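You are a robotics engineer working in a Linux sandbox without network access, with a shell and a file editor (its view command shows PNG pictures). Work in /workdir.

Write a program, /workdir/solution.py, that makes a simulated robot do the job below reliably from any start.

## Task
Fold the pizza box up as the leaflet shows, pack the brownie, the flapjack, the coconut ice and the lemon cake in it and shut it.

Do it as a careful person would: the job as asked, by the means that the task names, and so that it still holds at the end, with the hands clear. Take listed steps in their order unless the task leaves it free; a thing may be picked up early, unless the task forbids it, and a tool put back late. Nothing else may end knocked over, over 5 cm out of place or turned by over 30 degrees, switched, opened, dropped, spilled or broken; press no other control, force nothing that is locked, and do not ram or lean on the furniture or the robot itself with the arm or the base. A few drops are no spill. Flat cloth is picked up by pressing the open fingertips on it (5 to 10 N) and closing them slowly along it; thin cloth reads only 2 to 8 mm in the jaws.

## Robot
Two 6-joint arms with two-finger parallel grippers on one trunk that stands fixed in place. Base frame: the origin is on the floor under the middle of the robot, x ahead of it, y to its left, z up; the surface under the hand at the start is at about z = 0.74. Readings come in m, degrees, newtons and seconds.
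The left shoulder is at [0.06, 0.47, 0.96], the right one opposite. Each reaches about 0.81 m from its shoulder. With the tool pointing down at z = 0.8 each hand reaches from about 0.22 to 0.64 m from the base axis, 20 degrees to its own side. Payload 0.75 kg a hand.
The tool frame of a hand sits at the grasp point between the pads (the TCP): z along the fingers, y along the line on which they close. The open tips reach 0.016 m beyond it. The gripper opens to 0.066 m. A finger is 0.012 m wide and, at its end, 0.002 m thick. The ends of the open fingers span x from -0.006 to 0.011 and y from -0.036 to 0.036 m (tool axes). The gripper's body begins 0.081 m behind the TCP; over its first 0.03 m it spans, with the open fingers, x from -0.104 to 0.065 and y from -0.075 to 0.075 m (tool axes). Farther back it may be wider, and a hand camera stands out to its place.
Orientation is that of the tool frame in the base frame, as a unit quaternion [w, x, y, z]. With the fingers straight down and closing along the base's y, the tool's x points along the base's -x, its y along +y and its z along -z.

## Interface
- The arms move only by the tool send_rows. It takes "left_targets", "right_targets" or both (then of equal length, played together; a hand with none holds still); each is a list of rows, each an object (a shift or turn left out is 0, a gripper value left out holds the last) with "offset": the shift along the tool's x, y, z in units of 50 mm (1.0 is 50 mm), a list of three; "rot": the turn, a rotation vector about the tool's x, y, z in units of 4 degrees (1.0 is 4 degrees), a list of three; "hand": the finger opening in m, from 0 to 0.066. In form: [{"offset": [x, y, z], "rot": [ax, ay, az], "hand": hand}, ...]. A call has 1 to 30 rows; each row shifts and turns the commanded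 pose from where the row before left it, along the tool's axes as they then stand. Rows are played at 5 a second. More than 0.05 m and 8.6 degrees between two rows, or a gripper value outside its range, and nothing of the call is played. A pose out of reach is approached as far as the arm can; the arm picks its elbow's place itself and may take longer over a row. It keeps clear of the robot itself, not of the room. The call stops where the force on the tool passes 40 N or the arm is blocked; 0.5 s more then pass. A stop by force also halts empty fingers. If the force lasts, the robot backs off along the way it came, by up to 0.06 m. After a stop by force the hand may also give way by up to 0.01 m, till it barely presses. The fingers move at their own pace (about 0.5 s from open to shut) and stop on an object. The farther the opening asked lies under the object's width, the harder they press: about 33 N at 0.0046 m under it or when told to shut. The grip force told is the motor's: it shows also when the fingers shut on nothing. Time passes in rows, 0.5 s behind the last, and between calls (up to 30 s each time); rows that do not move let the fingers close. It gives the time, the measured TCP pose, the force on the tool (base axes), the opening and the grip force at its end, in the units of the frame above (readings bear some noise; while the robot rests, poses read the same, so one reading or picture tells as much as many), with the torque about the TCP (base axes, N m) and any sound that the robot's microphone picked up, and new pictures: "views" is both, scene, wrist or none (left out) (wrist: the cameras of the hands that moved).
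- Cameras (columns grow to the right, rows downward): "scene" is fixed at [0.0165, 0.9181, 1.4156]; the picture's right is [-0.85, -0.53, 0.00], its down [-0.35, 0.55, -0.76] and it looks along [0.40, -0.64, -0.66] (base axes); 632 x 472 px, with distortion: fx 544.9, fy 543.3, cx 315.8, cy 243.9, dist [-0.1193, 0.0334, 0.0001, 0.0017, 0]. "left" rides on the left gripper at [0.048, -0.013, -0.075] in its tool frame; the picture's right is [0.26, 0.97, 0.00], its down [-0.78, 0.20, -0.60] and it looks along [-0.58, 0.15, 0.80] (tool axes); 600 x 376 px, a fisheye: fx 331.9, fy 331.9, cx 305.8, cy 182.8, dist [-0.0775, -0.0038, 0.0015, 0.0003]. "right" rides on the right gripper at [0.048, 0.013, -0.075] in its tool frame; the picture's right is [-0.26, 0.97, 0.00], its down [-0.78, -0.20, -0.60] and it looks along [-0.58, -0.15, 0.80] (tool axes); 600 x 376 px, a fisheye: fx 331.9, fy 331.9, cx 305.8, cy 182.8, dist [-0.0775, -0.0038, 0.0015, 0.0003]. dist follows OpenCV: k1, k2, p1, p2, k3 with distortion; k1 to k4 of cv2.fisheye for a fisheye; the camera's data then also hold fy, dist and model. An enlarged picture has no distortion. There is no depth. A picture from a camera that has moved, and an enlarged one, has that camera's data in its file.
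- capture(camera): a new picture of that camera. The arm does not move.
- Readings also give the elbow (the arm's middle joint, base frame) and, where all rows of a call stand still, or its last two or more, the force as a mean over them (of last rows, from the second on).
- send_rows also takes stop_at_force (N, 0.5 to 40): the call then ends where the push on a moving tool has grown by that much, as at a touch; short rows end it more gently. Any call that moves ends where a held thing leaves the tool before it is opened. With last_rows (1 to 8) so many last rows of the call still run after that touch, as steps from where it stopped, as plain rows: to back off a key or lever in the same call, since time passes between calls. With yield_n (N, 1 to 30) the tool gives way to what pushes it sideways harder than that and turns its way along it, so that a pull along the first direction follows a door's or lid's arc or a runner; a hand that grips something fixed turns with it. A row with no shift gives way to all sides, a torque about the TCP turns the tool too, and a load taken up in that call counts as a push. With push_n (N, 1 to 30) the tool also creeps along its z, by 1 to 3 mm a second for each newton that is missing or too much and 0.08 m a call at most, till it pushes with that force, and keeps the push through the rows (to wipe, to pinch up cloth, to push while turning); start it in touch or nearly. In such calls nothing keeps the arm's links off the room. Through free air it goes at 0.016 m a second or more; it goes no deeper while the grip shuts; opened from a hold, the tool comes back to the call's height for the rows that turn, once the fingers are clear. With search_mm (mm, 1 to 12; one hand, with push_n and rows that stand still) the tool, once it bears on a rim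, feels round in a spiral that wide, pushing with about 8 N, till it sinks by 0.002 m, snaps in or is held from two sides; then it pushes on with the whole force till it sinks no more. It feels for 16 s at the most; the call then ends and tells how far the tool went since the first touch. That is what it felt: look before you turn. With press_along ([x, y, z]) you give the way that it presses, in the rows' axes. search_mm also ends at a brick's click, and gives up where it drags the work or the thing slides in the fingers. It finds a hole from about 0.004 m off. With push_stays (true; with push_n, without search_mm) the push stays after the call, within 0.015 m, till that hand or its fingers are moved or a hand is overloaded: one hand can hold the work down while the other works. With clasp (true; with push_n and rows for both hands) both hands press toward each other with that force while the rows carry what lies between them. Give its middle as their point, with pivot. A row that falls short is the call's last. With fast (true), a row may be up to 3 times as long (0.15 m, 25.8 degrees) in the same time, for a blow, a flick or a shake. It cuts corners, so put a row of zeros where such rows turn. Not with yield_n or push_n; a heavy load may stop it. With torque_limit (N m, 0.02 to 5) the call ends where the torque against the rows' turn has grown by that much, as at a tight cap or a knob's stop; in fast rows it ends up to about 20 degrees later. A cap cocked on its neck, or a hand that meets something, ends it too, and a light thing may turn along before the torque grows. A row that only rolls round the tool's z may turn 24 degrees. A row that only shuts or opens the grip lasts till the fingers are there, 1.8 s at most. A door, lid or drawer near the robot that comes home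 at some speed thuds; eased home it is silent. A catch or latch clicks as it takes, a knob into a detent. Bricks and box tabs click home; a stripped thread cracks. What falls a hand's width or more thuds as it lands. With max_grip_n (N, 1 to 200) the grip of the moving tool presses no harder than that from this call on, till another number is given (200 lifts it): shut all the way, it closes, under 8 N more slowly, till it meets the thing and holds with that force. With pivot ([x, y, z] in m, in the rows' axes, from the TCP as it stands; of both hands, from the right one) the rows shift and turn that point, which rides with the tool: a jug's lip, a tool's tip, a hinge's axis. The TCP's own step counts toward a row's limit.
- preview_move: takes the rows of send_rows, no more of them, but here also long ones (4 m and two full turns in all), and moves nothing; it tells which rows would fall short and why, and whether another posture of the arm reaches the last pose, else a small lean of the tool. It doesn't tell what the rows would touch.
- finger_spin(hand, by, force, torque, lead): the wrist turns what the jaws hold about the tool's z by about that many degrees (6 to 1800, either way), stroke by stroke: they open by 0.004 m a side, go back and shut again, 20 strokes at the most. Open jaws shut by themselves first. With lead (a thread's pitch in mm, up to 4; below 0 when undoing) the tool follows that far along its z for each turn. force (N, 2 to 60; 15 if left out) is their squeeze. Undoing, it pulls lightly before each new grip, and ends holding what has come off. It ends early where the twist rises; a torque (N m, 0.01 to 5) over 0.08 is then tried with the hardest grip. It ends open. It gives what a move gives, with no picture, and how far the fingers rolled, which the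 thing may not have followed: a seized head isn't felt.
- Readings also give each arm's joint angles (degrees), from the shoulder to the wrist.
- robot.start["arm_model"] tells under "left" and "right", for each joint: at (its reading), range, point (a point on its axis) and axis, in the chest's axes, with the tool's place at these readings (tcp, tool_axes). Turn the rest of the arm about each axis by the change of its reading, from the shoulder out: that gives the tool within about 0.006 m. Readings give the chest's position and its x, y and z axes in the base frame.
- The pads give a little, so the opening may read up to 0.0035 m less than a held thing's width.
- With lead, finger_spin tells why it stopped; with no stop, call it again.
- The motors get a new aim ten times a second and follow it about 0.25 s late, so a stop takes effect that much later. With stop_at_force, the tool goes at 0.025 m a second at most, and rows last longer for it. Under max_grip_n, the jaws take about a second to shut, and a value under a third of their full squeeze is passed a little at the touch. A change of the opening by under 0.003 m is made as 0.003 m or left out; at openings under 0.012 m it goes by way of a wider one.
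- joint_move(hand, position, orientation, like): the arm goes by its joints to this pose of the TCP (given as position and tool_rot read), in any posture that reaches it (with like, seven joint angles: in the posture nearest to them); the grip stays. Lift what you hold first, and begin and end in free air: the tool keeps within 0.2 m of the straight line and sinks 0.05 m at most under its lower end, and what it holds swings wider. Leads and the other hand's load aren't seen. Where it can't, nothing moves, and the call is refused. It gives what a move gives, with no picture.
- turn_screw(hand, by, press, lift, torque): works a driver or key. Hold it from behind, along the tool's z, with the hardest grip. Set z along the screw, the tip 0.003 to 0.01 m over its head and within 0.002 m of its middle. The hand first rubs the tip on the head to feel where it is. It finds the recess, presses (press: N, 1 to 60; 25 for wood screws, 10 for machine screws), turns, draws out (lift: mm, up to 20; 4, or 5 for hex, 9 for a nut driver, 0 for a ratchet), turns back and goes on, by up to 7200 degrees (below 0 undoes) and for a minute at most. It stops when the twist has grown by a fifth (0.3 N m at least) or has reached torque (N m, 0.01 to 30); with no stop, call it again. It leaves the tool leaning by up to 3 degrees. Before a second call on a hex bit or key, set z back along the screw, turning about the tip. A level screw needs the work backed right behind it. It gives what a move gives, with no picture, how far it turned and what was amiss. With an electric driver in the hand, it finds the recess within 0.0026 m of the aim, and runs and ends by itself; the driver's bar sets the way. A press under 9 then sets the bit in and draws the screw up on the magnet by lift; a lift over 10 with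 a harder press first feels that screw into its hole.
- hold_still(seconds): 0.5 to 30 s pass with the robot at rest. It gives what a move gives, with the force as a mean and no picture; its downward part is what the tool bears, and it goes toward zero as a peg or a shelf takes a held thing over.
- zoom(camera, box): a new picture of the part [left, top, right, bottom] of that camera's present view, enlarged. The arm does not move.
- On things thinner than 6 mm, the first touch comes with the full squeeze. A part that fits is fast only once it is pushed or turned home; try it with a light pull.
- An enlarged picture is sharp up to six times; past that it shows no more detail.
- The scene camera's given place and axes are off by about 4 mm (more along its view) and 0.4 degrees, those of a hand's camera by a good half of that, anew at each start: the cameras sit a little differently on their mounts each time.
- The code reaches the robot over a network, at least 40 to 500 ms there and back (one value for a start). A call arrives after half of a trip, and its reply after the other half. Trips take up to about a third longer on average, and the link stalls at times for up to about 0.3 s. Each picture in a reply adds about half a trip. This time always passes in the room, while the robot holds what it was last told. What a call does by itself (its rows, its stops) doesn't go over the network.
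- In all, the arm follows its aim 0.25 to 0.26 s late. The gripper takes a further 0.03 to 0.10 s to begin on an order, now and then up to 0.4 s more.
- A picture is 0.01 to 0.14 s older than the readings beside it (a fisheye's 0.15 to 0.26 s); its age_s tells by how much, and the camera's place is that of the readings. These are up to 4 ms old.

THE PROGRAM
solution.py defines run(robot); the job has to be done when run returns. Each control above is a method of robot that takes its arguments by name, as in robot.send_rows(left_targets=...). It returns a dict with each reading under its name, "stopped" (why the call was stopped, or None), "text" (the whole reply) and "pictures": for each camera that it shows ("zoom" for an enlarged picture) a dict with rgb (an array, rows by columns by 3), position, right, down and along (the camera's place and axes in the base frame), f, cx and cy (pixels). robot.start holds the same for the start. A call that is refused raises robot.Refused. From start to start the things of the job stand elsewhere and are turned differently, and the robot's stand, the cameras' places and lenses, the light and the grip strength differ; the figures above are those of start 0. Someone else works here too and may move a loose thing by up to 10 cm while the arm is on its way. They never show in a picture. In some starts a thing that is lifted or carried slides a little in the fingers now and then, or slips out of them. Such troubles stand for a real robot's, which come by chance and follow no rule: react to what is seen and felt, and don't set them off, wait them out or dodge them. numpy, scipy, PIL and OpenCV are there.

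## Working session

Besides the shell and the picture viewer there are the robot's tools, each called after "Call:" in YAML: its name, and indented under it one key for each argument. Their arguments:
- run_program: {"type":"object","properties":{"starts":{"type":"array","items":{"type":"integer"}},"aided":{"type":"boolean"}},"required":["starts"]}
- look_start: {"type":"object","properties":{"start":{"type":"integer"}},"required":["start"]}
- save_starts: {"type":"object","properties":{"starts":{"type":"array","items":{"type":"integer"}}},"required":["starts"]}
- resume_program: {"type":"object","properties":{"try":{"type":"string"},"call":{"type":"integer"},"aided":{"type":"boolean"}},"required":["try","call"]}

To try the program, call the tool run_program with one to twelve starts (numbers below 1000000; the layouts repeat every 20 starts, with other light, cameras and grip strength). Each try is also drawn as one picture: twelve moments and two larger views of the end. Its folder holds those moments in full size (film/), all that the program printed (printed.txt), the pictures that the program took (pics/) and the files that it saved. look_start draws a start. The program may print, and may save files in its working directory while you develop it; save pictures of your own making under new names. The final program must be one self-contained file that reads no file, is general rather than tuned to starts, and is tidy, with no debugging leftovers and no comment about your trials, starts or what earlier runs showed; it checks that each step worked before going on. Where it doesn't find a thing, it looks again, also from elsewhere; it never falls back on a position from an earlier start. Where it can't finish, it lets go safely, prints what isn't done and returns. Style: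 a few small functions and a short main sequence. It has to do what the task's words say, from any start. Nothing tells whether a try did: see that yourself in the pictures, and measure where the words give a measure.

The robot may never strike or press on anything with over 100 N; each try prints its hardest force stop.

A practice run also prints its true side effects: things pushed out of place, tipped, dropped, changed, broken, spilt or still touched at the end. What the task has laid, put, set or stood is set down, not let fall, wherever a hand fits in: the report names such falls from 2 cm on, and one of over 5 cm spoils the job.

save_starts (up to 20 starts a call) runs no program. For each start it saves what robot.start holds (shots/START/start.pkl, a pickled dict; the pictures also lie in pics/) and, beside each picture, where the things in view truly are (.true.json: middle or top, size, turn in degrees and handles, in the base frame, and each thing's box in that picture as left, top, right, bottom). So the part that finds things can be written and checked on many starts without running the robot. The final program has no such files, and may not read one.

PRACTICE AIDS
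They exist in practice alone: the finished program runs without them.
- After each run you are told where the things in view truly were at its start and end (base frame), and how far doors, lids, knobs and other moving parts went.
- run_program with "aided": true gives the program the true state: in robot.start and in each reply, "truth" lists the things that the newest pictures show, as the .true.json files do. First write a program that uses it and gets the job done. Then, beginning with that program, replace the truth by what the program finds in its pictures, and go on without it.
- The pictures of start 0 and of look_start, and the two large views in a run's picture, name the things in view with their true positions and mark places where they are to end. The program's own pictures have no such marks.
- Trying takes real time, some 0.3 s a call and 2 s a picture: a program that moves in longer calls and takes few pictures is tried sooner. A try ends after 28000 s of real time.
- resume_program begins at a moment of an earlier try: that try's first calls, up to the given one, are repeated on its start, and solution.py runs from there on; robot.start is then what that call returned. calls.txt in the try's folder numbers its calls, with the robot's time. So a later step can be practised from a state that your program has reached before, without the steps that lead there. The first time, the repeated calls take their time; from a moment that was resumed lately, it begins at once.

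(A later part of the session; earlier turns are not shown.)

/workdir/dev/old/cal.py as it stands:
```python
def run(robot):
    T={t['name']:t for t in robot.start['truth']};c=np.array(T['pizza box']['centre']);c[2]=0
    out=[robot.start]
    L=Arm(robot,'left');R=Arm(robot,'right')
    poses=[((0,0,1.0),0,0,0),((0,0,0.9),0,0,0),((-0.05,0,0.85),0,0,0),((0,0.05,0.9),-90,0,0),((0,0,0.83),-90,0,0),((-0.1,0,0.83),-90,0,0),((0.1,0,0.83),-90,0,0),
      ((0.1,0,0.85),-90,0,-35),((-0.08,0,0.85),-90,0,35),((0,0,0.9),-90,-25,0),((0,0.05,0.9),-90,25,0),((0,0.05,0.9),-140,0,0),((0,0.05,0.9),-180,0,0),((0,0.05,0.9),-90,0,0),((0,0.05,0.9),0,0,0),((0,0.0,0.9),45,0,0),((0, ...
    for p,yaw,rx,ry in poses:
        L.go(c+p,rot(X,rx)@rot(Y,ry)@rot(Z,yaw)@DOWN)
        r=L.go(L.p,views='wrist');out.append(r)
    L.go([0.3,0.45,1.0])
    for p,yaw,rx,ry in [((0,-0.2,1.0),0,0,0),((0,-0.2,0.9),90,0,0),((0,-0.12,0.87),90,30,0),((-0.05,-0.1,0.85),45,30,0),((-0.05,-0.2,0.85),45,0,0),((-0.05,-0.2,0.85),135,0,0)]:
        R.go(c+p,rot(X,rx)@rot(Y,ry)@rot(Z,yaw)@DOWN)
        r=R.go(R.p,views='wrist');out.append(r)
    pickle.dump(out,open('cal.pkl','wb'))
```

```bash
cd /workdir; cat dev/arm.py
```

```text
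"""Fold the pizza box, pack the four cakes and shut it.

Lengths are in mm and angles in degrees. The world frame is the base frame with z = 0 on the table.
The box frame has its origin in the middle of the box's floor, v toward the lid and u across.
"""
import cv2
import numpy as np
from scipy.ndimage import map_coordinates
from scipy.optimize import least_squares
from scipy.spatial.transform import Rotation

X, Y, Z = np.eye(3)
TABLE = 740.0
DOWN = np.diag([-1.0, 1.0, -1.0])
OPEN = 66.0


class Trouble(Exception):
    """A step that cannot be done."""


def rot(axis, degrees=1.0):
    return cv2.Rodrigues(np.asarray(axis, float) * np.radians(degrees))[0]


def rotvec(R):
    return Rotation.from_matrix(R).as_rotvec(degrees=True)


def sin(degrees):
    return np.sin(np.radians(degrees))


def cos(degrees):
    return np.cos(np.radians(degrees))


def atan(y, x):
    return np.degrees(np.arctan2(y, x))


def norm(v):
    return np.linalg.norm(v, axis=-1)


def vec(*values):
    return np.array(values, float)


# ------------------------------------------------------------------ arms
UPPER, FORE, WRIST = np.hypot(60, 300), 300.0, 199.7
TIP = vec(2.5, 0, 16)
FLANGE = np.array([[0, 0, 1], [0, 1, 0], [-1, 0, 0.0]])
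LIMITS = np.array([[-175, 175], [-102, 68], [24, 176], [-172, 172], [8, 124], [-172, 172.0]])
NEUTRAL = vec(0, 0, 90, 0, 60, 0)
STIFFNESS = vec(43, 265, 227, 10, 60, 10)
SAG = vec(0, 2.3, 2.0, 5, 4, 0)


def tool(yaw, lean=0, toward=0):
    """Fingers down, turned by `yaw`, with the wrist leaning toward the compass direction `toward`."""
    return rot(vec(-sin(toward), cos(toward), 0), lean) @ rot(Z, yaw) @ DOWN


def shoulder(side):
    return vec(60, 470 * side, 960 - TABLE)


def kinematics(side, q):
    """The point between the fingertips, the tool's axes, and each joint's axis and place."""
    p, R, joints = shoulder(side), np.eye(3), []
    links = (0 * X, vec(60, 0, 300), 0 * X, FORE * X, 0 * X, WRIST * X + FLANGE @ TIP)
    for axis, angle, link in zip((-side * Z, Y, Y, -side * X, Y, -side * X), q - vec(0, 0, 90, 0, 0, 0), links):
        joints.append((R @ axis, p))
        R = R @ rot(axis, angle)
        p = p + R @ link
    return p, R @ FLANGE, np.array(joints)


def posture(side, p, R, near=NEUTRAL):
    """The joint angles that put the fingertips at p with axes R, with the wrist's rolls nearest to `near`."""
    w = p - R @ (TIP + WRIST * Z) - shoulder(side)
    d = min(norm(w), UPPER + FORE - 1e-3)
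    rise = atan(w[2], norm(w[:2]))
    a = np.degrees(np.arccos((UPPER ** 2 + d ** 2 - FORE ** 2) / (2 * UPPER * d)))
    b = np.degrees(np.arccos((FORE ** 2 + d ** 2 - UPPER ** 2) / (2 * FORE * d)))
    q0, q1 = -side * atan(w[1], w[0]), 90 - rise - a - atan(60, 300)
    M = (rot(Z, -side * q0) @ rot(Y, b - rise)).T @ R @ FLANGE.T
    q = vec(q0, q1, b - rise - q1 + 90, -side * atan(M[1, 0], -M[2, 0]), atan(norm(M[1:, 0]), M[0, 0]),
            -side * atan(M[0, 1], M[0, 2]))
    return near + (q - near + 180) % 360 - 180


def slack(q):
    """Degrees left to the nearest joint limit or to a straight wrist."""
    return min(np.min(q - LIMITS[:, 0]), np.min(LIMITS[:, 1] - q))


def push(force, lever=0 * X):
    """The load of a force (N) that the hand is to exert at `lever` from the fingertips' middle."""
    return np.r_[force, np.cross(lever, force) / 1000]


FREE = push(0 * X)


class Hand:
    """One arm, commanded in true poses: joint offsets, sag, friction and softness are allowed for.

    A waypoint is (fingertips' middle, tool axes, opening, load), with the load as `push` gives it."""

    def __init__(self, robot, name):
        self.robot, self.name, self.side = robot, name, 1 if name == 'left' else -1
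        self.offsets, self.mount_error, self.opening = np.zeros(6), np.zeros(6), OPEN
        self.read(robot.start)
        picture, (p, R, _) = robot.start['pictures'][name], kinematics(self.side, self.q)
        axes = np.transpose([picture['right'], picture['down'], picture['along']])
        self.mount = (R.T @ (1000 * np.array(picture['position']) - TABLE * Z - p),
                      R.T @ Rotation.from_matrix(axes).as_matrix())
        self.sync()

    def read(self, reply):
        get = lambda key: np.array(reply[f'{self.name}_{key}'])
        R = Rotation.from_quat(get('tool_rot'), scalar_first=True).as_matrix()
        self.q = posture(self.side, 1000 * get('position') - TABLE * Z + R @ TIP, R, np.delete(get('joint angles'), 2))
        self.reply, self.force, self.moment = reply, get('ft_force'), get('moment')
        self.gap, self.squeeze = 1000 * get('opening'), get('gripper_force')

    def sync(self):
        """Command the pose that the arm is in, so that the rows have a known pose to count from."""
        self.aim, self.target, self.load, self.lead, self.trim = self.q, self.q, FREE, np.zeros(6), np.zeros(6)
        self.sent = self.q + self.give(self.q, FREE)[0]
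        p, R, _ = kinematics(self.side, self.sent)
        self.read(self.robot.joint_move(
            hand=self.name, position=list((p - R @ TIP + TABLE * Z) / 1000), like=list(np.insert(self.sent, 2, 0)),
            orientation=list(Rotation.from_matrix(R).as_quat(scalar_first=True))))

    def give(self, q, load):
        """How far each joint must be commanded past q to bear the arm and the load, and the play of its friction."""
        p, R, joints = kinematics(self.side, q)
        tip, mass = (np.cross(joints[:, 0], point - joints[:, 1]) / 1000 for point in (p, p - 116 * R[:, 2]))
        bend = np.degrees(np.c_[tip, joints[:, 0]] @ load / STIFFNESS)
        return SAG * mass[:, 2] + bend, vec(0.23, 1.58 * abs(mass[1, 2]), 0.45, 0.17, 0.13, 0.3)

    def pose(self):
        return kinematics(self.side, self.q + self.offsets)[:2]

    def goal(self):
        return kinematics(self.side, self.aim + self.offsets)[:2]

    def camera(self, q, offsets, mount_error):
        p, R, _ = kinematics(self.side, q + offsets)
        return p + R @ (self.mount[0] + mount_error[:3]), R @ rot(mount_error[3:]) @ self.mount[1]

    def rows(self, q, opening, load):
        """One row to the joint angles q, or two where one would be too long."""
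        give, play = self.give(q, load)
        self.lead = np.clip(self.lead + 7 * (q + self.trim - self.target), -play, play)
        self.target = q + self.trim
        p0, R0, _ = kinematics(self.side, self.sent)
        self.aim, self.load, self.sent = q, load, q + give + self.trim + self.lead
        p1, R1, _ = kinematics(self.side, self.sent)
        shift, turn = R0.T @ (p1 - R1 @ TIP - p0 + R0 @ TIP), rotvec(R0.T @ R1)
        n = int(max(norm(shift) / 49, norm(turn) / 8.5)) + 1
        grip = {} if opening is None else {'hand': float(np.clip(opening, 0, OPEN)) / 1000}
        self.opening = self.opening if opening is None else opening
        return [{'offset': list(shift @ rot(turn, i / n) / 50 / n), 'rot': list(turn / 4 / n), **grip} for i in range(n)]

    def steps(self, waypoints, step):
        """Joint angles, opening and load for each row along straight lines through the waypoints."""
        q, p0, R0, g0, f0 = self.aim + self.offsets, *self.goal(), self.opening, self.load
        for p, R, g, f in waypoints:
            r, t = rotvec(R @ R0.T), 0
            dt = full = 1 / np.ceil(max(norm(p - p0) / step, norm(r) / 7.6, 0.1))
            while t < 1 - 1e-6:
                s = min(1, t + dt)
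                then = posture(self.side, p0 + s * (p - p0), rot(r, s) @ R0, q)
                if slack(then - self.offsets) < min(0, slack(q - self.offsets) - 0.5):
                    raise Trouble(f'the {self.name} arm cannot reach far enough')
                if abs(then - q).max() > 16:
                    dt /= 2
                    continue
                q, t, dt = then, s, min(full, 2 * dt)
                yield q - self.offsets, None if g is None else g0 + s * (g - g0), f0 + s * (f - f0)
            p0, R0, g0, f0 = p, R, g0 if g is None else g, f

    def play(self, steps, **options):
        """Play the steps; tells whether they ran to their end."""
        rows = [row for step in list(steps) for row in self.rows(*step)]
        for i in range(0, len(rows), 30):
            self.read(self.robot.send_rows(**{self.name + '_targets': rows[i:i + 30]}, **options))
            if self.reply['stopped'] or 'out of reach' in self.reply['text']:
                self.sync()
                return False
        return True

    def move(self, *waypoints, step=35, **options):
        return self.play(self.steps(waypoints, step), **options)

    def go(self, p, R=None, opening=None, load=FREE, **options):
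        return self.move((p, self.goal()[1] if R is None else R, opening, load), **options)

    def grip(self, opening, newtons):
        return self.play([(self.aim, opening, self.load)], max_grip_n=newtons)

    def travel(self, p, R, opening=None, height=110):
        """Go up, swing across above the work by the joints, and go down to p."""
        here, attitude = self.goal()
        steps = list(self.steps([(vec(*here[:2], height), attitude, None, FREE)], 40)) if here[2] < height - 5 else []
        start = steps[-1][0] if steps else self.aim
        end = posture(self.side, vec(*p[:2], max(height, p[2])), R) - self.offsets
        if slack(end) < 0:
            raise Trouble(f'the {self.name} arm cannot reach far enough')
        way = [kinematics(self.side, start + t * (end - start)) for t in np.linspace(0, 1, 11)]
        pace = max(max(norm(a[0] - b[0]) / 42, norm(rotvec(a[1].T @ b[1])) / 7.8) for a, b in zip(way, way[1:]))
        n = int(max(10 * pace, abs(end - start).max() / 16)) + 1
        self.trim = np.zeros(6)
        done = self.play(steps + [(start + t * (end - start), opening, FREE) for t in np.arange(1, n + 1) / n])
        return done and (p[2] >= height or self.go(p, R))

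    def settle(self, tolerance=2):
        """Correct what is left between the hand and its goal."""
        for _ in range(3):
            (p, _), (goal, R) = self.pose(), self.goal()
            if norm(goal - p) < tolerance:
                return
            self.trim = self.trim + posture(self.side, goal + 0.7 * (goal - p), R, self.aim) - self.offsets - self.aim
            self.play([(self.aim, None, self.load)])

    def look(self):
        self.play([(self.aim, None, self.load)])
        return View(self.robot.capture(camera=self.name)['pictures'][self.name], self)
```

```bash
cd /workdir; cat dev/see.py dev/cal.py
```

```text
# ------------------------------------------------------------------ the box as hinged panels
def mirrored(half):
    return half + [(-u, v) for u, v in half[::-1]]


def make_panels():
    """name: (parent, middle of its crease, direction from the crease outward, outline), all as laid flat."""
    panels = {
        'floor': (None, (0, 0), 0, mirrored([(86.5, -91.6), (86.5, 91.6)])),
        'front': ('floor', (0, -91.6), -90, mirrored([(88.5, -142.6), (88.5, -91.6)])),
        'top': ('front', (0, -142.6), -90, mirrored([(84.5, -149.3), (84.5, -142.6)])),
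        'inner': ('top', (0, -149.3), -90, mirrored([(31, -198), (32, -201), (64, -201), (65, -198), (82, -198),
                                                     (84.5, -149.3)])),
        'back': ('floor', (0, 91.6), 90, mirrored([(87, 91.6), (87, 143)])),
        'lid': ('back', (0, 143), 90, mirrored([(81.6, 143), (81.6, 316)])),
        'flap': ('lid', (0, 316), 90, mirrored([(78, 316), (66.5, 358.5)]))}
    wing = [(81.6, 150), (91, 151.5), (99, 156), (108, 166), (117, 179), (126, 196), (126, 293), (81.6, 309.5)]
    ear = [(90, 88.3), (136.5, 88.3), (136.5, 127), (126, 147.5), (90, 147.5)]
    for name, s in (('near', -1), ('far', 1)):
        outline = [(86.5 * s, -88.3), (138 * s, -88.3), (138 * s, 88.3), (86.5 * s, 88.3)]
        panels[f'{name} side'] = ('floor', (86.5 * s, 0), 90 - 90 * s, outline)
        panels[f'{name} wing'] = ('lid', (81.6 * s, 245), 90 - 90 * s, [(u * s, v) for u, v in wing])
        for end, e in (('front', -1), ('back', 1)):
            panels[f'{name} {end} ear'] = (f'{name} side', (113 * s, 88.3 * e), 90 * e, [(u * s, v * e) for u, v in ear])
    return panels


def edge_points(outline):
    """Points along an outline in the card's middle plane, with their outward normals."""
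    corners = np.c_[outline, np.full(len(outline), 1.5)]
    sense = np.sign(cv2.contourArea(np.float32(outline), True))
    found = [(a + (b - a) * s / norm(b - a), sense * np.cross(b - a, Z) / norm(b - a))
             for a, b in zip(corners, np.roll(corners, -1, 0)) for s in np.arange(3, norm(b - a) - 2, 4)]
    return np.array(found).transpose(1, 0, 2)


PANELS = make_panels()
NAMES = list(PANELS)
EDGES = [edge_points(outline) for *_, outline in PANELS.values()]
EDGE_OWNER = np.concatenate([np.full(edge.shape[1], i) for i, edge in enumerate(EDGES)])
EDGE_POINT, EDGE_NORMAL = np.concatenate(EDGES, 1)


class Box:
    """Where the box lies (x, y, yaw) and how far each of its creases is folded."""

    def __init__(self, place, folds=None):
        self.place, self.folds = np.array(place, float), dict(folds or dict.fromkeys(NAMES, 0.0))

    def axes(self):
        return rot(Z, self.place[2])

    def at(self, u, v, z=0):
        return vec(*self.place[:2], 0) + self.axes() @ vec(u, v, z)

    def frames(self):
        """For each panel, the turn and shift that take it from the flat blank into the world."""
        frames = {None: (self.axes(), self.at(0, 0))}
        for name, (parent, crease, outward, _) in PANELS.items():
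            (R, t), pivot = frames[parent], vec(*crease, 1.5)
            fold = rot(vec(sin(outward), -cos(outward), 0), self.folds[name])
            frames[name] = R @ fold, t + R @ (pivot - fold @ pivot)
        return [np.array([frames[name][k] for name in NAMES]) for k in (0, 1)]

    def edges(self, eye, which=slice(None)):
        """Edge points as they show from `eye`, their outward normals and the directions they run in."""
        R, t = (part[EDGE_OWNER[which]] for part in self.frames())
        p, out = np.einsum('nij,nj->ni', R, EDGE_POINT[which]) + t, np.einsum('nij,nj->ni', R, EDGE_NORMAL[which])
        face = R[:, :, 2] * np.sign(np.sum(R[:, :, 2] * (eye - p), 1))[:, None]
        return p + 1.5 * face * (np.sum(out * (eye - p), 1) < 0)[:, None], out, np.cross(face, out)

    def covers(self, eye, points):
        """Whether the rays from `eye` through the points meet the box."""
        hit = np.zeros(len(points), bool)
        for (*_, outline), R, t in zip(PANELS.values(), *self.frames()):
            o, d = (eye - t) @ R, (points - eye) @ R
            s = (1.5 - o[2]) / (d[:, 2] + 1e-9)
            hull = cv2.convexHull(np.float32(outline))[:, 0]
            a, b = np.roll(hull, -1, 0) - hull, (o + s[:, None] * d)[:, None, :2] - hull
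            hit |= (s > 0) & np.all(a[:, 0] * b[..., 1] > a[:, 1] * b[..., 0], 1)
        return hit

    def outline(self, eye):
        """The edge points on the box's silhouette from `eye`, and unit steps from them away from the box."""
        p, out, along = self.edges(eye)
        away = np.cross(along, p - eye)
        away *= (np.sign(np.sum(away * out, 1)) / norm(away))[:, None]
        which = np.flatnonzero(~self.covers(eye, p + 3 * away) & ~self.covers(eye, p + 7 * away))
        return which, p[which], away[which]


# ------------------------------------------------------------------ seeing the box
class View:
    """A hand camera's picture. `warmth` is positive on card, negative on the table and near 0 elsewhere."""

    def __init__(self, picture, hand):
        self.picture, self.hand, self.q = picture, hand, hand.q.copy()
        self.eye, self.axes = hand.camera(self.q, hand.offsets, hand.mount_error)
        self.rgb = cv2.GaussianBlur(np.float32(picture['rgb']), (0, 0), 0.7)
        self.contrast = self.rgb[..., 0] - self.rgb[..., 2]
        self.warmth = self.contrast / (self.rgb.sum(2) + 60)
        self.kind = np.float32(self.warmth > 0.085) - np.float32(self.warmth < -0.04)

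    def project(self, points, nudge=np.zeros(6)):
        """Pixels of world points; `nudge` shifts and turns the camera about the hand's fingertips."""
        pivot = self.eye + self.axes @ vec(0, 30, 100)
        d = ((points - pivot - nudge[:3]) @ rot(nudge[3:]) + pivot - self.eye) @ self.axes
        r, c = norm(d[..., :2]) + 1e-9, self.picture
        t = np.minimum(np.arctan2(r, d[..., 2]), 1.5)
        t = t * np.polyval([*c['dist'][3::-1], 1], t * t) / r
        return d[..., :2] * t[..., None] * (c['f'], c['fy']) + (c['cx'], c['cy'])

    def sample(self, image, pixels, order=1):
        return map_coordinates(image, [pixels[..., 1], pixels[..., 0]], order=order)

    def score(self, box):
        """How much of the box's silhouette has card just inside and table just outside, less what has not."""
        _, p, away = box.outline(self.eye)
        inside, outside = (self.sample(self.kind, self.project(p + s * away), 0) for s in (-3, 3))
        return np.sum((inside > 0) & (outside < 0)) - np.sum((inside < 0) | (outside > 0))

    def search(self, box, reach, spin):
        """Move the box to the best of a grid of places around its own."""
        _, p, away = box.outline(self.eye)
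        steps = np.arange(-reach, reach + 1, 10.0)
        shifts = np.stack(np.meshgrid(steps, steps, [0]), -1).reshape(-1, 1, 3)
        centre, best = box.at(0, 0), (-np.inf, 0)
        for turn in np.arange(-spin, spin + 1, 3.0):
            inside, outside = (self.sample(self.kind, self.project(
                (p[::4] + s * away[::4] - centre) @ rot(Z, turn).T + centre + shifts), 0) for s in (-9, 9))
            scores = np.sum((inside > 0) & (outside < 0), 1) - 0.5 * np.sum((inside < 0) | (outside > 0), 1)
            if scores.max() > best[0]:
                best = scores.max(), vec(*shifts[scores.argmax(), 0, :2], turn)
        box.place += best[1]

    def edge_offsets(self, pixels, normals, reach):
        """Distances along the normals to the nearest change from card to table (NaN where there is none)."""
        steps = np.arange(-reach - 3, reach + 3.1, 0.5)
        line = pixels[:, None] + steps[:, None] * normals[:, None]
        contrast, kind = self.sample(self.contrast, line), self.sample(self.kind, line, 0)
        slope = contrast[:, 4:-8] - contrast[:, 8:-4]
        strength = np.where((kind[:, :-12] > 0) & (kind[:, 12:] < 0), slope, 0) * (1 - 0.3 * abs(steps[6:-6]) / reach)
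        rows, best = np.arange(len(pixels)), np.clip(strength.argmax(1), 1, slope.shape[1] - 2)
        before, at, after = (slope[rows, best + k] for k in (-1, 0, 1))
        fine = np.clip(0.5 * (before - after) / np.minimum(before - 2 * at + after, -1e-3), -1, 1)
        return np.where(strength[rows, best] > 10, steps[6:-6][best] + 0.5 * fine, np.nan)

    def fit(self, box, place_sd, camera_sd, fold_sd):
        """Fit the box's place, its folds and the camera to the silhouette.

        Returns the fitted box, the camera's nudge, the covariance and the number of edge points that agree."""
        names = list(fold_sd)
        sd = np.r_[np.repeat(place_sd, (2, 1)), np.repeat(camera_sd, 3), [fold_sd[name] for name in names]]
        x = np.zeros(len(sd))
        model = lambda x: Box(box.place + x[:3], {**box.folds, **{n: box.folds[n] + d for n, d in zip(names, x[9:])}})
        for reach in (30, 20, 12, 7, 4, 3):
            which, p, away = model(x).outline(self.eye)
            pixels = self.project(p, x[3:9])
            normals = self.project(p + away, x[3:9]) - pixels
            normals /= norm(normals)[:, None] + 1e-9
            offsets = self.edge_offsets(pixels, normals, reach)
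            which, pixels, normals, offsets = (a[np.isfinite(offsets)] for a in (which, pixels, normals, offsets))
            J = np.transpose([np.sum((self.project(model(y).edges(self.eye, which)[0], y[3:9]) - pixels) * normals, 1)
                              for y in x + 1e-4 * np.eye(len(x))]) / 1e-4
            step, scale = np.zeros(len(x)), max(0.6, reach / 6)
            for _ in range(10):
                weight = 0.3 / (scale ** 2 + (offsets - J @ step) ** 2)
                information = J.T @ (J * weight[:, None]) + np.diag(sd ** -2.0)
                step = np.linalg.solve(information, J.T @ (weight * offsets) - x / sd ** 2)
            x = x + step
        return model(x), x[3:9], np.linalg.inv(information), np.sum(abs(offsets - J @ step) < 1.2)


# ------------------------------------------------------------------ calibration
def sighting(view, box):
    """The camera's pose in the box frame, measured in one picture of the flat blank, with its covariance."""
    _, nudge, covariance, support = view.fit(box, (0.01, 0.01), (20, 5), {})
    pivot, R = view.eye + view.axes @ vec(0, 30, 100) + nudge[:3], rot(nudge[3:]) @ view.axes
    noise = covariance[3:9, 3:9] + np.diag(np.repeat([0.9, 0.2], 3) ** 2)
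    B = box.axes()
    return view.hand, view.q, (pivot - box.at(0, 0)) @ B, B.T @ R, np.linalg.inv(np.linalg.cholesky(noise)), support


def adjust(hands, box, sightings):
    """Find the joint offsets, camera mounts and box place that explain the sightings; returns their misfits."""
    def misfits(x):
        B, errors = rot(Z, x[2]), []
        for hand, q, pivot, R, whiten, _ in sightings:
            eye, axes = hand.camera(q, *x[3:].reshape(2, 2, 6)[hands.index(hand)])
            shift = B @ pivot + vec(*x[:2], 0) - eye - axes @ vec(0, 30, 100)
            errors.append(whiten @ np.r_[shift, rotvec(B @ R @ axes.T)])
        return np.array(errors)

    sd = np.tile(np.repeat([2.5, 2.5, 0.3], (6, 3, 3)), 2)
    x = np.r_[box.place, np.ravel([(hand.offsets, hand.mount_error) for hand in hands])]
    x = least_squares(lambda x: np.r_[misfits(x).ravel(), x[3:] / sd], x, loss='soft_l1', f_scale=2, ftol=1e-4).x
    box.place = x[:3]
    for hand, (offsets, mount_error) in zip(hands, x[3:].reshape(2, 2, 6)):
        hand.offsets, hand.mount_error = offsets, mount_error
    return norm(misfits(x))


def park(hand):
    hand.travel(vec(270, 400 * hand.side, 200), tool(0), OPEN, height=max(130, hand.goal()[0][2]))


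# Viewpoints: x, y from the box's middle, z, then yaw, lean and the direction of the lean.
SURVEY = {'left': [(290, 110, 170, 0, 0, 0), (340, 220, 130, -90, 0, 0), (380, 320, 150, -120, 20, 90),
                   (300, 100, 120, -90, 35, 0), (400, 100, 120, -90, 35, 180), (330, 0, 130, 0, 30, 90),
                   (330, 40, 130, 90, 10, 90), (330, 200, 140, 90, 30, 90), (300, 260, 140, 0, 25, -90)],
          'right': [(300, -250, 200, 60, 10, -110), (340, -260, 130, 90, 0, 0), (300, -170, 130, 0, 30, -90),
                    (330, -150, 130, -90, 40, -110), (380, -220, 150, 130, 20, 180), (260, -220, 140, 45, 20, 0)]}


def calibrate(left, right):
    """Find the flat blank and use it as a target to calibrate both arms and their cameras."""
    box, sightings = Box((350, 200, 0)), []
    left.travel(vec(270, 240, 260), tool(0), OPEN)
    left.look().search(box, 200, 45)
    for hand in (left, right):
        for i, (x, dy, z, *attitude) in enumerate(SURVEY[hand.name]):
            p, R = vec(x, box.place[1] + dy, z), tool(*attitude)
            while slack(posture(hand.side, p, R)) < 6 and abs(p[1]) < 470:
                p[1] += 20 * hand.side
            hand.travel(p, R)
            view, seen = hand.look(), Box(box.place)
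            if i < 3:
                view.search(seen, 50, 9)
            sightings.append(sighting(view, seen))
            misfit = adjust([left, right], box, [s for s in sightings if s[-1] > 40])
        park(hand)
    log([int(s[-1]) for s in sightings], misfit)
    return box
```

```bash
cd /workdir; cat dev/ops.py
```

```text
# ------------------------------------------------------------------ creasing a flap with one hand
WIDTH = {'side': 51.5, 'wing': 44.4, 'flap': 42.5, 'inner': 55.4, 'front': 58.5}


def ease(hand, way):
    q, least = NEUTRAL, 99
    for p, R, *_ in way:
        q = posture(hand.side, p, R, q)
        least = min(least, slack(q))
    return least


def fold_of(box, name):
    return box.folds[name] + (box.folds['top'] if name == 'inner' else 0)


class Straddle:
    """A hand astride a crease: one fingertip, `inside` from it, pins the card while the other works the flap."""

    def __init__(self, hand, box, name):
        _, crease, outward, _ = PANELS['top' if name == 'inner' else name]
        self.hand, self.crease, self.out = hand, box.at(*crease, 3), box.axes() @ vec(cos(outward), sin(outward), 0)
        self.upright = tool(box.place[2] - (90 if outward % 180 == 0 else 0))
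        self.width, self.rest = WIDTH[name.split()[-1]], fold_of(box, name)
        self.rolled, self.reached = name == 'front', self.rest
        self.detour = 10 * self.out * (self.rolled and self.rest < 15)
        self.inside = min(40, 62 - self.width * cos(self.rest) - 0.06 * self.rest)
        self.force, self.wanted, self.extra, self.lean, self.lag = 0 * Z, 18 * Z, Z - self.out, 0, 0
        self.twist = max((0, 1, -1), key=lambda twist: min(14, ease(hand, self.sweep(twist))))

    def sweep(self, twist):
        self.twist = twist
        return [self.at(lean, 60) for lean in range(0, 46, 5)]

    def at(self, lean, gap, opening=None, z=0):
        """The waypoint at a lean toward the card's middle. A sideways twist keeps the wrist from straightening."""
        twist, lean = self.twist * np.clip(lean - 16, 0, 18), lean + self.lag
        n = self.out * cos(lean) + Z * sin(lean)
        anchor = self.crease - self.inside * self.out + (z + 6 * abs(sin(twist))) * Z
        return (anchor + n * gap / 2, rot(n, twist) @ rot(np.cross(self.out, Z), lean) @ self.upright,
                gap if opening is None else opening, push(self.force, -n * gap / 2))

    def step(self, press, drag, lean, gap, opening, squeeze):
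        """Go to a lean, pressing down and dragging inward, with corrections for how the last step ended."""
        hand = self.hand
        slid = (self.crease - self.inside * self.out - hand.pose()[0] + hand.pose()[1][:, 1] * np.sign(hand.pose()[1][:, 1] @ self.out) * hand.gap / 2) @ self.out
        wanted = press * Z + max(0, min(drag, 0.36 * hand.force[2]) - 0.3 * max(0, slid - 4)) * self.out
        self.extra = np.clip(self.extra + (0.3, 0.3, 0.5) * (self.wanted - hand.force), (-7, -7, -8), (7, 7, 14))
        self.wanted, self.force = wanted, -wanted - self.extra
        n = hand.pose()[1][:, 1]
        self.lag = np.clip(self.lag + 0.5 * (self.lean - np.degrees(np.arctan(n[2] / (n @ self.out)))), -4, 4) * (lean > 5)
        self.lean = lean
        return hand.move(self.at(lean, gap, opening), step=8, max_grip_n=squeeze)

    def share(self):
        """The part of the press that the pinning fingertip bears."""
        hand = self.hand
        turning = 1000 * hand.moment @ np.cross(Z, self.out) + TIP[2] * hand.force @ self.out
        return 0.5 + turning / (hand.gap * max(hand.force[2], 5))

    def land(self):
        """Set both fingertips down, the outer one as low as it will go."""
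        self.lean = -3.7 if self.rest < 4 else -2
        p, *rest = self.at(self.lean, OPEN, z=self.width * sin(self.rest) + 8)
        self.hand.move(*[(p + self.detour + z * Z, *rest) for z in (55, 0) if self.detour.any()], (p, *rest))
        self.hand.settle(2.5)
        way, self.force = self.at(self.lean, OPEN), -14 * Z
        done = self.hand.move(way, self.at(self.lean, OPEN), step=15)
        while done and self.share() < 0.2 and self.lean < 0:
            done = self.step(20, 0, self.lean + 0.35, OPEN, OPEN, 6)
        return done

    def rise(self, lean):
        """The flap's angle less the hand's lean, while the flap's edge stays where it met the finger."""
        return np.degrees(np.arcsin(min(0.75, sin(self.rest) + self.inside / self.width * sin(lean))))

    def span(self, lean):
        return self.inside * cos(lean) + self.width * cos(self.rise(lean))

    def least(self, angle, lean):
        """The fingers' gap at which the flap stands at `angle`."""
        if angle - lean < 86:
            return self.inside * cos(lean) + self.width * cos(angle + 4 - lean)
        return self.inside * sin(angle) / sin(angle - lean)

    def angle(self):
        """How far the flap is folded, going by the fingers' gap."""
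        angles = np.arange(self.lean, 175.0)
        return np.interp(-self.hand.gap, [-self.least(angle, self.lean) for angle in angles], angles)

    def pinched(self, angle):
        """Lean over with the flap's edge between the fingers; tells whether the edge stayed with them."""
        hand, firm = self.hand, np.interp(self.rest + 5 * self.rolled, (3, 4, 9), (1, 0.5, 0))
        for lean in (self.lean + 0.7, 0, 2, 6, 10, 14, 19, 25, 31) if firm > 0.7 else (2, 8, 15, 22, 29, 36, 41, 45):
            hold = firm * np.interp(lean, (-3, 0, 2, 6, 19, 31), (0.1, 0.35, 0.75, 1, 1, 0.8))
            squeeze = 7.5 - lean / 10 + 11 * hold
            gap, least = hand.gap + self.span(lean) - self.span(self.lean), self.least(angle, lean) if lean > 9 else 0
            done = self.step(22 + 8.5 * firm, max(min(4, lean / 4), 12 * hold), lean,
                             max(least, gap - 0.5), max(least - 1, gap - 3 - squeeze / 4), squeeze)
            if not done or self.rise(lean) < 22 and hand.gap < gap - 2.5 - squeeze / 8 and lean > 2:
                return False
            self.reached = lean + self.rise(lean) + 2 if self.rise(lean) < 22 else self.angle()
            if self.reached > angle - 4:
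                break
        return firm < 0.7

    def fold(self, angle):
        """Pinch the flap's edge, lean the hand and close it, till the flap is at `angle` or goes no farther."""
        hand = self.hand
        if not (self.land() and self.step(20, 0, self.lean, 62, 60, 6) and hand.grip(54, 6) and self.pinched(angle)):
            return
        least = self.least(angle, 45)
        while self.reached < angle - 4 and self.rise(45) > 22:
            gap = hand.gap
            if not self.step(24, 4, 45, max(least, gap - 5), max(least - 2, gap - 7), 5 if gap > 0.75 * self.inside else 14):
                return
            self.reached = self.angle()
            if hand.gap > gap - 1:
                return

    def leave(self):
        """Let the flap spring back while the card is still pinned, then lift off."""
        hand = self.hand
        self.force, self.lag = -14 * Z, 0
        hand.move(self.at(self.lean, hand.gap, hand.opening), self.at(self.lean, hand.gap, hand.opening))
        hand.move(self.at(self.lean, hand.gap + 3), self.at(self.lean / 2, OPEN), self.at(1, OPEN), step=12, max_grip_n=200)
        self.force = 0 * Z
        p, *rest = self.at(1, OPEN, z=4)
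        hand.move((p, *rest), (p - 8 * self.rolled * self.out + 10 * Z, *rest), (p - 8 * self.rolled * self.out + 100 * Z, *rest))


def crease(hand, box, name, enough, angle, dwell=0, place=None):
    for _ in range(8):
        if place is not None and np.any(abs(box.place - place) > (25, 35, 14)):
            hover(hand, box)
            carry(hand, box, 'far side', place)
        hand.travel(*Straddle(hand, box, name).at(0, OPEN, z=120)[:3])
        locate(box, hand)
        straddle = Straddle(hand, box, name)
        if straddle.rest >= enough:
            return
        straddle.fold(angle)
        log('  reached', round(straddle.reached), 'true', round(fold_of(true_box(), name)))
        if dwell and straddle.reached > angle - 25:
            hand.robot.hold_still(seconds=dwell)
        straddle.leave()
    raise Trouble(name + ' would not fold')


# ------------------------------------------------------------------ taking a standing panel by its faces
def point_on(box, name, u, v):
    """Where the point (u, v) of the flat blank now is, on the named panel."""
    R, t = (part[NAMES.index(name)] for part in box.frames())
    return R @ vec(u, v, 1.5) + t


def take(hand, way):
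    """Grip a standing panel at the first waypoint of whichever of two opposite yaws suits the arm."""
    way = max(([(p, R @ rot(Z, flip), None, load) for p, R, load in way] for flip in (0, 180)), key=lambda way: min(25, ease(hand, way)))
    p, R = way[0][:2]
    hand.travel(p + 50 * Z, R, 34)
    hand.go(p, R)
    hand.grip(0, 28)
    return way


def let_go(hand):
    p, R = hand.goal()
    hand.move((p, R, None, FREE))
    hand.grip(20, 200)
    hand.go(p + 50 * Z, R)


def carry(hand, box, name, place):
    """Slide the box to a new place by a standing side."""
    u = 115 * np.sign(PANELS[name][1][0])
    boxes = [Box(box.place + t * (place - box.place), box.folds) for t in (0, 0.5, 1)]
    way = take(hand, [(point_on(b, name, u, 0), tool(b.place[2] - 90), FREE) for b in boxes])
    hand.move(*way, step=20)
    let_go(hand)
    box.place = np.array(place, float)


def best_flip(hand, way):
    """No turn or a half turn of the hand about its fingers, whichever suits the arm along the waypoints."""
    return max((rot(Z, flip) for flip in (0, 180)), key=lambda F: min(25, ease(hand, [(p, R @ F) for p, R, *_ in way])))


def turn_ear(hand, box, name, angle, dwell=0):
    """Pin the card with one fingertip where the ear is to go and draw the ear up to it with the other."""
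    su, sv = np.sign(PANELS[name][1])
    rest, along = box.folds[name], lambda fold: box.axes() @ vec(-su * sin(fold), sv * cos(fold), 0)
    anchor, flip = box.at(86.5 * su, 88.3 * sv, 3) + (40 if rest < 20 else 44 if rest < 52 else 48) * along(angle), np.eye(3)

    def at(fold, gap, force=0 * Z, z=0):
        out = along(fold + 0.18 * (angle - fold) - 90)
        n = out * cos(4) + Z * sin(4)
        return (anchor + n * gap / 2 + z * Z, rot(np.cross(out, Z), 4) @ tool(atan(out[1], out[0]) - 90) @ flip, gap,
                push(force, -n * gap / 2))

    flip, force = best_flip(hand, [at(rest, OPEN), at((rest + angle) / 2, 30), at(angle, 0)]), -11 * Z
    hand.travel(*at(rest, OPEN, z=110)[:3])
    hand.move(at(rest, OPEN, z=62), at(rest, OPEN, z=6), at(rest, OPEN), at(rest, OPEN, force))
    back = 0.58 * (angle - 12)
    for fold, squeeze in zip([*np.linspace(rest, angle, 6)[1:], (2 * angle + back) / 3, (angle + 2 * back) / 3, back], [8] * 5 + [200] * 3):
        force = force + (0.3, 0.3, 0.6) * (hand.force - 16 * Z)
        hand.move(at(fold, min(OPEN, 66 * sin(angle - fold)), force), step=8, max_grip_n=squeeze)
        if dwell and fold == angle:
            hand.robot.hold_still(seconds=dwell)
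    hand.move(at(back, OPEN, z=2), at(back, OPEN, z=70))


def roll_over(hand, box):
    """With the front wall half up, push the inner wall down over the ears and pinch the two walls together."""
    R = tool(box.place[2], 11, box.place[2])
    at = lambda inner, z, gap, press=0: (box.at(30, inner - gap / 2, z), R, gap, push(-press * Z))
    _, v, z = (point_on(box, 'inner', 0, -189) - box.at(0, 0)) @ box.axes()
    hand.travel(*at(v - 2, 108, 52)[:3], height=108)
    hand.move(at(v - 2, z + 8, 52), at(v + 8, z - 6, 50), at(-74, 60, 48, 4), step=12)
    hand.move(at(-60, 54, 44, 10), at(-52, 53, 44, 14), step=6)
    for _ in range(4):
        hand.move(at(-56, 58, 42, 2), at(-58, 58, 40, 2), step=4)
        hand.move(at(-62, 44, 36, 5), at(-68, 36, 28, 10), step=5, max_grip_n=14)
        if hand.pose()[0][2] < 44:
            break
    hand.move(at(-76, 26, 19, 10), at(-82, 20, 11, 6), step=5, max_grip_n=14)
    hand.grip(0, 20)
    hand.move((at(-83, 19, 10)[0], R, None, push(-6 * Z)))
    hand.grip(0, 8)


def press_top(hand, box):
    R = tool(box.place[2] + 90, 22, box.place[2] + 175)
    hand.travel(box.at(-58, -84, 130) + 60 * (R @ -Z), R, 0)
    hand.go(box.at(-58, -84, 66), R)
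    hand.settle(1.5)
    for press in (8, 16, 22, 28, 32):
        hand.go(box.at(-58, -84, 56), R, load=push(-press * Z))
        snap(hand.robot, 'right'); log({k: KNOWN[k] for k in ('front', 'top', 'inner', 'near side', 'far side', 'near front ear')})
    hand.go(box.at(-58, -84, 66), R)
    hand.go(box.at(-58, -84, 130) + 60 * (R @ -Z), R)


def hover(hand, box, u=0, v=0):
    hand.travel(box.at(u, v, 130), tool(box.place[2] - 90), OPEN)
    locate(box, hand)
```

```bash
cd /workdir; cat dev/lid.py dev/pack.py
```

```text
# ------------------------------------------------------------------ the lid
def swung(box, angle, flap=None):
    """The box with its lid swung up and over by `angle`: first the back wall stands up, then the lid comes down."""
    return Box(box.place, {**box.folds, 'back': min(angle, 90), 'lid': max(angle - 90, 0), 'flap': flap or box.folds['flap']})


def outside(box, name, v):
    """The point on the outer face of a panel that lies at (0, v) on the flat blank."""
    R, t = (part[NAMES.index(name)] for part in box.frames())
    return R @ vec(0, v, 0) + t


def astride(box, tip, lean, gap, which, opening=None, force=0 * Z):
    """The waypoint that has the finger toward the lid (which = 1) or the front (-1) at `tip`, leaning toward the lid."""
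    R = tool(box.place[2], lean, box.place[2] + 90)
    return tip - which * R[:, 1] * gap / 2, R, gap if opening is None else opening, push(force)


def pin(hand, box, u, v, z, newtons=16):
    """Hold the box down with the shut fingertips, their broad way across the box."""
    R = tool(box.place[2], 28, box.place[2] - 90)
    hand.travel(box.at(u, v, z + 45), R, 0)
    hand.go(box.at(u, v, z + 8), R)
    hand.settle(2)
    hand.move((box.at(u, v, z + 1), R, None, FREE), (box.at(u, v, z + 1), R, None, push(-newtons * Z)))


def unpin(hand):
    p, R = hand.goal()
    hand.move((p, R, None, FREE), (p + 15 * Z, R, None, FREE), (p - 90 * R[:, 2], R, None, FREE))


def sweep_ear(hand, box, name, angle):
    """Sweep an ear round with one finger, toward the other finger, which backs the side wall from outside."""
    su, sv = np.sign(PANELS[name][1])
    folds = (-25, 0, 25, 50, 75, 100, 125, 150, 175)
    inward, along = (-24, -8, 10, 27, 38, 39, 30, 17, 4), (42, 44, 43, 36, 23, 5, -13, -27, -35)

    def at(fold, z=36):
        inner, outer = 86.5 - np.interp(fold, folds, inward), np.interp(fold, (-25, 0, 110, 150), (113, 108, 108, 91))
        v = 88.3 + np.interp(fold, folds, along)
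        return box.at(su * (inner + outer) / 2, sv * v, z), tool(box.place[2] + 90), min(OPEN, outer - inner), FREE

    start = box.folds[name] - 25
    hand.travel(*at(start, 80)[:3])
    hand.move(at(start))
    hand.move(*[at(fold) for fold in np.linspace(start, angle, 12)], step=8, max_grip_n=8)
    hand.robot.hold_still(seconds=3)
    hand.move(*[at(fold) for fold in np.linspace(angle, 80, 6)], at(80, 80), step=14, max_grip_n=200)


def raise_lid(hand, box):
    def at(angle, depth=26):
        lean = max(-36, 90 - box.folds['flap'] - angle)
        return astride(box, point_on(swung(box, angle, min(box.folds['flap'], 126 - angle)), 'flap', 0, 316 + depth), lean, 0, 0)[:2]
    hand.travel(*at(0, 110), 34)
    hand.go(*at(0))
    hand.grip(0, 20)
    for angle in (*range(10, 101, 10), 106):
        hand.move((*at(angle), None, push(3 * box.axes() @ vec(0, cos(angle), sin(angle)))), step=25)
    snap(hand.robot)
    hand.robot.hold_still(seconds=10)
    hand.move(*[(*at(angle), None, FREE) for angle in (95, 80, 65, 52)], step=25)
    hand.grip(40, 200)
    hand.go(*at(52, 90))
    snap(hand.robot)


def push_lid(hand, box):
    def at(angle):
        reach = np.interp(angle, (130, 155), (146, 75))
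        return astride(box, outside(swung(box, angle), 'lid', 143 + reach), 33, 4, -1, 0)
    p, R, *_ = at(20)
    hand.travel(p + box.axes() @ vec(0, 75, 0), R, 0, height=260)
    hand.move(*[at(angle) for angle in (*range(20, 131, 10), 140, 148, 155, 159)], step=14)


def back_up(hand, box):
    R = tool(box.place[2], 28, box.place[2] + 90)
    hand.move((box.at(0, 40, 100), R, 0, FREE), (box.at(0, 120, 80), R, 0, FREE), (box.at(0, 115, 32), R, 0, FREE))
    hand.go(box.at(0, 95, 32), step=8)


def tuck(hand, other, box):
    def at(angle, reach, depth, z=0, newtons=0):
        """One fingertip on the lid, the other `reach` from its hinge and `depth` below its top."""
        gap = min(OPEN, depth / sin(205 - angle))
        tip = outside(swung(box, angle), 'lid', 143 + reach - gap * cos(205 - angle)) + z * Z
        return astride(box, tip, -25, gap, 1, force=box.axes() @ vec(0, newtons, 0))
    hand.travel(*at(161, 212, 30, z=45)[:3], height=150)
    hand.move(at(161, 212, 30, z=6))
    hand.settle(1.5)
    snap(hand.robot, 'right')
    hand.move(at(161, 202, 30, z=2), at(161, 186, 30, 0, 1), step=5, max_grip_n=12)
    snap(hand.robot, 'right')
    back_up(other, box)
    for way in ((161, 178, 31, 0, 1), (161, 170, 32, 0, 1), (161, 165, 32, 0, 1.5), (164, 165, 32, 0, 1.5), (167, 165, 31, 0, 1.5), (170, 165, 30, 0, 1.5)):
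        hand.move(at(*way), step=4)
    snap(hand.robot, 'right')
    for way in ((170, 178, 28), (171, 190, 24), (174, 205, 20), (178, 210, 20), (180, 210, 20), (182, 210, 20)):
        hand.move(at(*way), step=5)
    snap(hand.robot, 'right')
    hand.robot.hold_still(seconds=5)
    hand.move(at(180, 210, 20, 10), at(180, 210, 20, 100))


# ------------------------------------------------------------------ the cakes
def move_cake(hand, cake, slot, yaw, lean):
    """Take the cake at (x, y, z, yaw) by two faces and set it down at `slot`, with the hand at `yaw` there."""
    hold = lambda yaw: tool(yaw, lean, yaw + 180)
    R = max((hold(cake[3] + turn) for turn in (0, 90, 180, 270)), key=lambda R: ease(hand, [(cake[:3], R), (cake[:3] + 70 * Z, R)]) + 20 * (R[:, 0] @ hold(yaw)[:, 0]))
    hand.travel(cake[:3] + 32 * Z, R, OPEN, height=90)
    hand.settle(2)
    hand.go(cake[:3], R, step=12)
    hand.settle(2)
    hand.grip(40, 4)
    hand.robot.hold_still(seconds=0.6)
    for _ in range(3):
        if hand.travel(slot + 26 * Z, hold(yaw), height=78):
            break
    hand.settle(2)
    hand.go(slot + 1 * Z, step=8)
    hand.grip(56, 200)
    hand.go(slot + 70 * Z)
```

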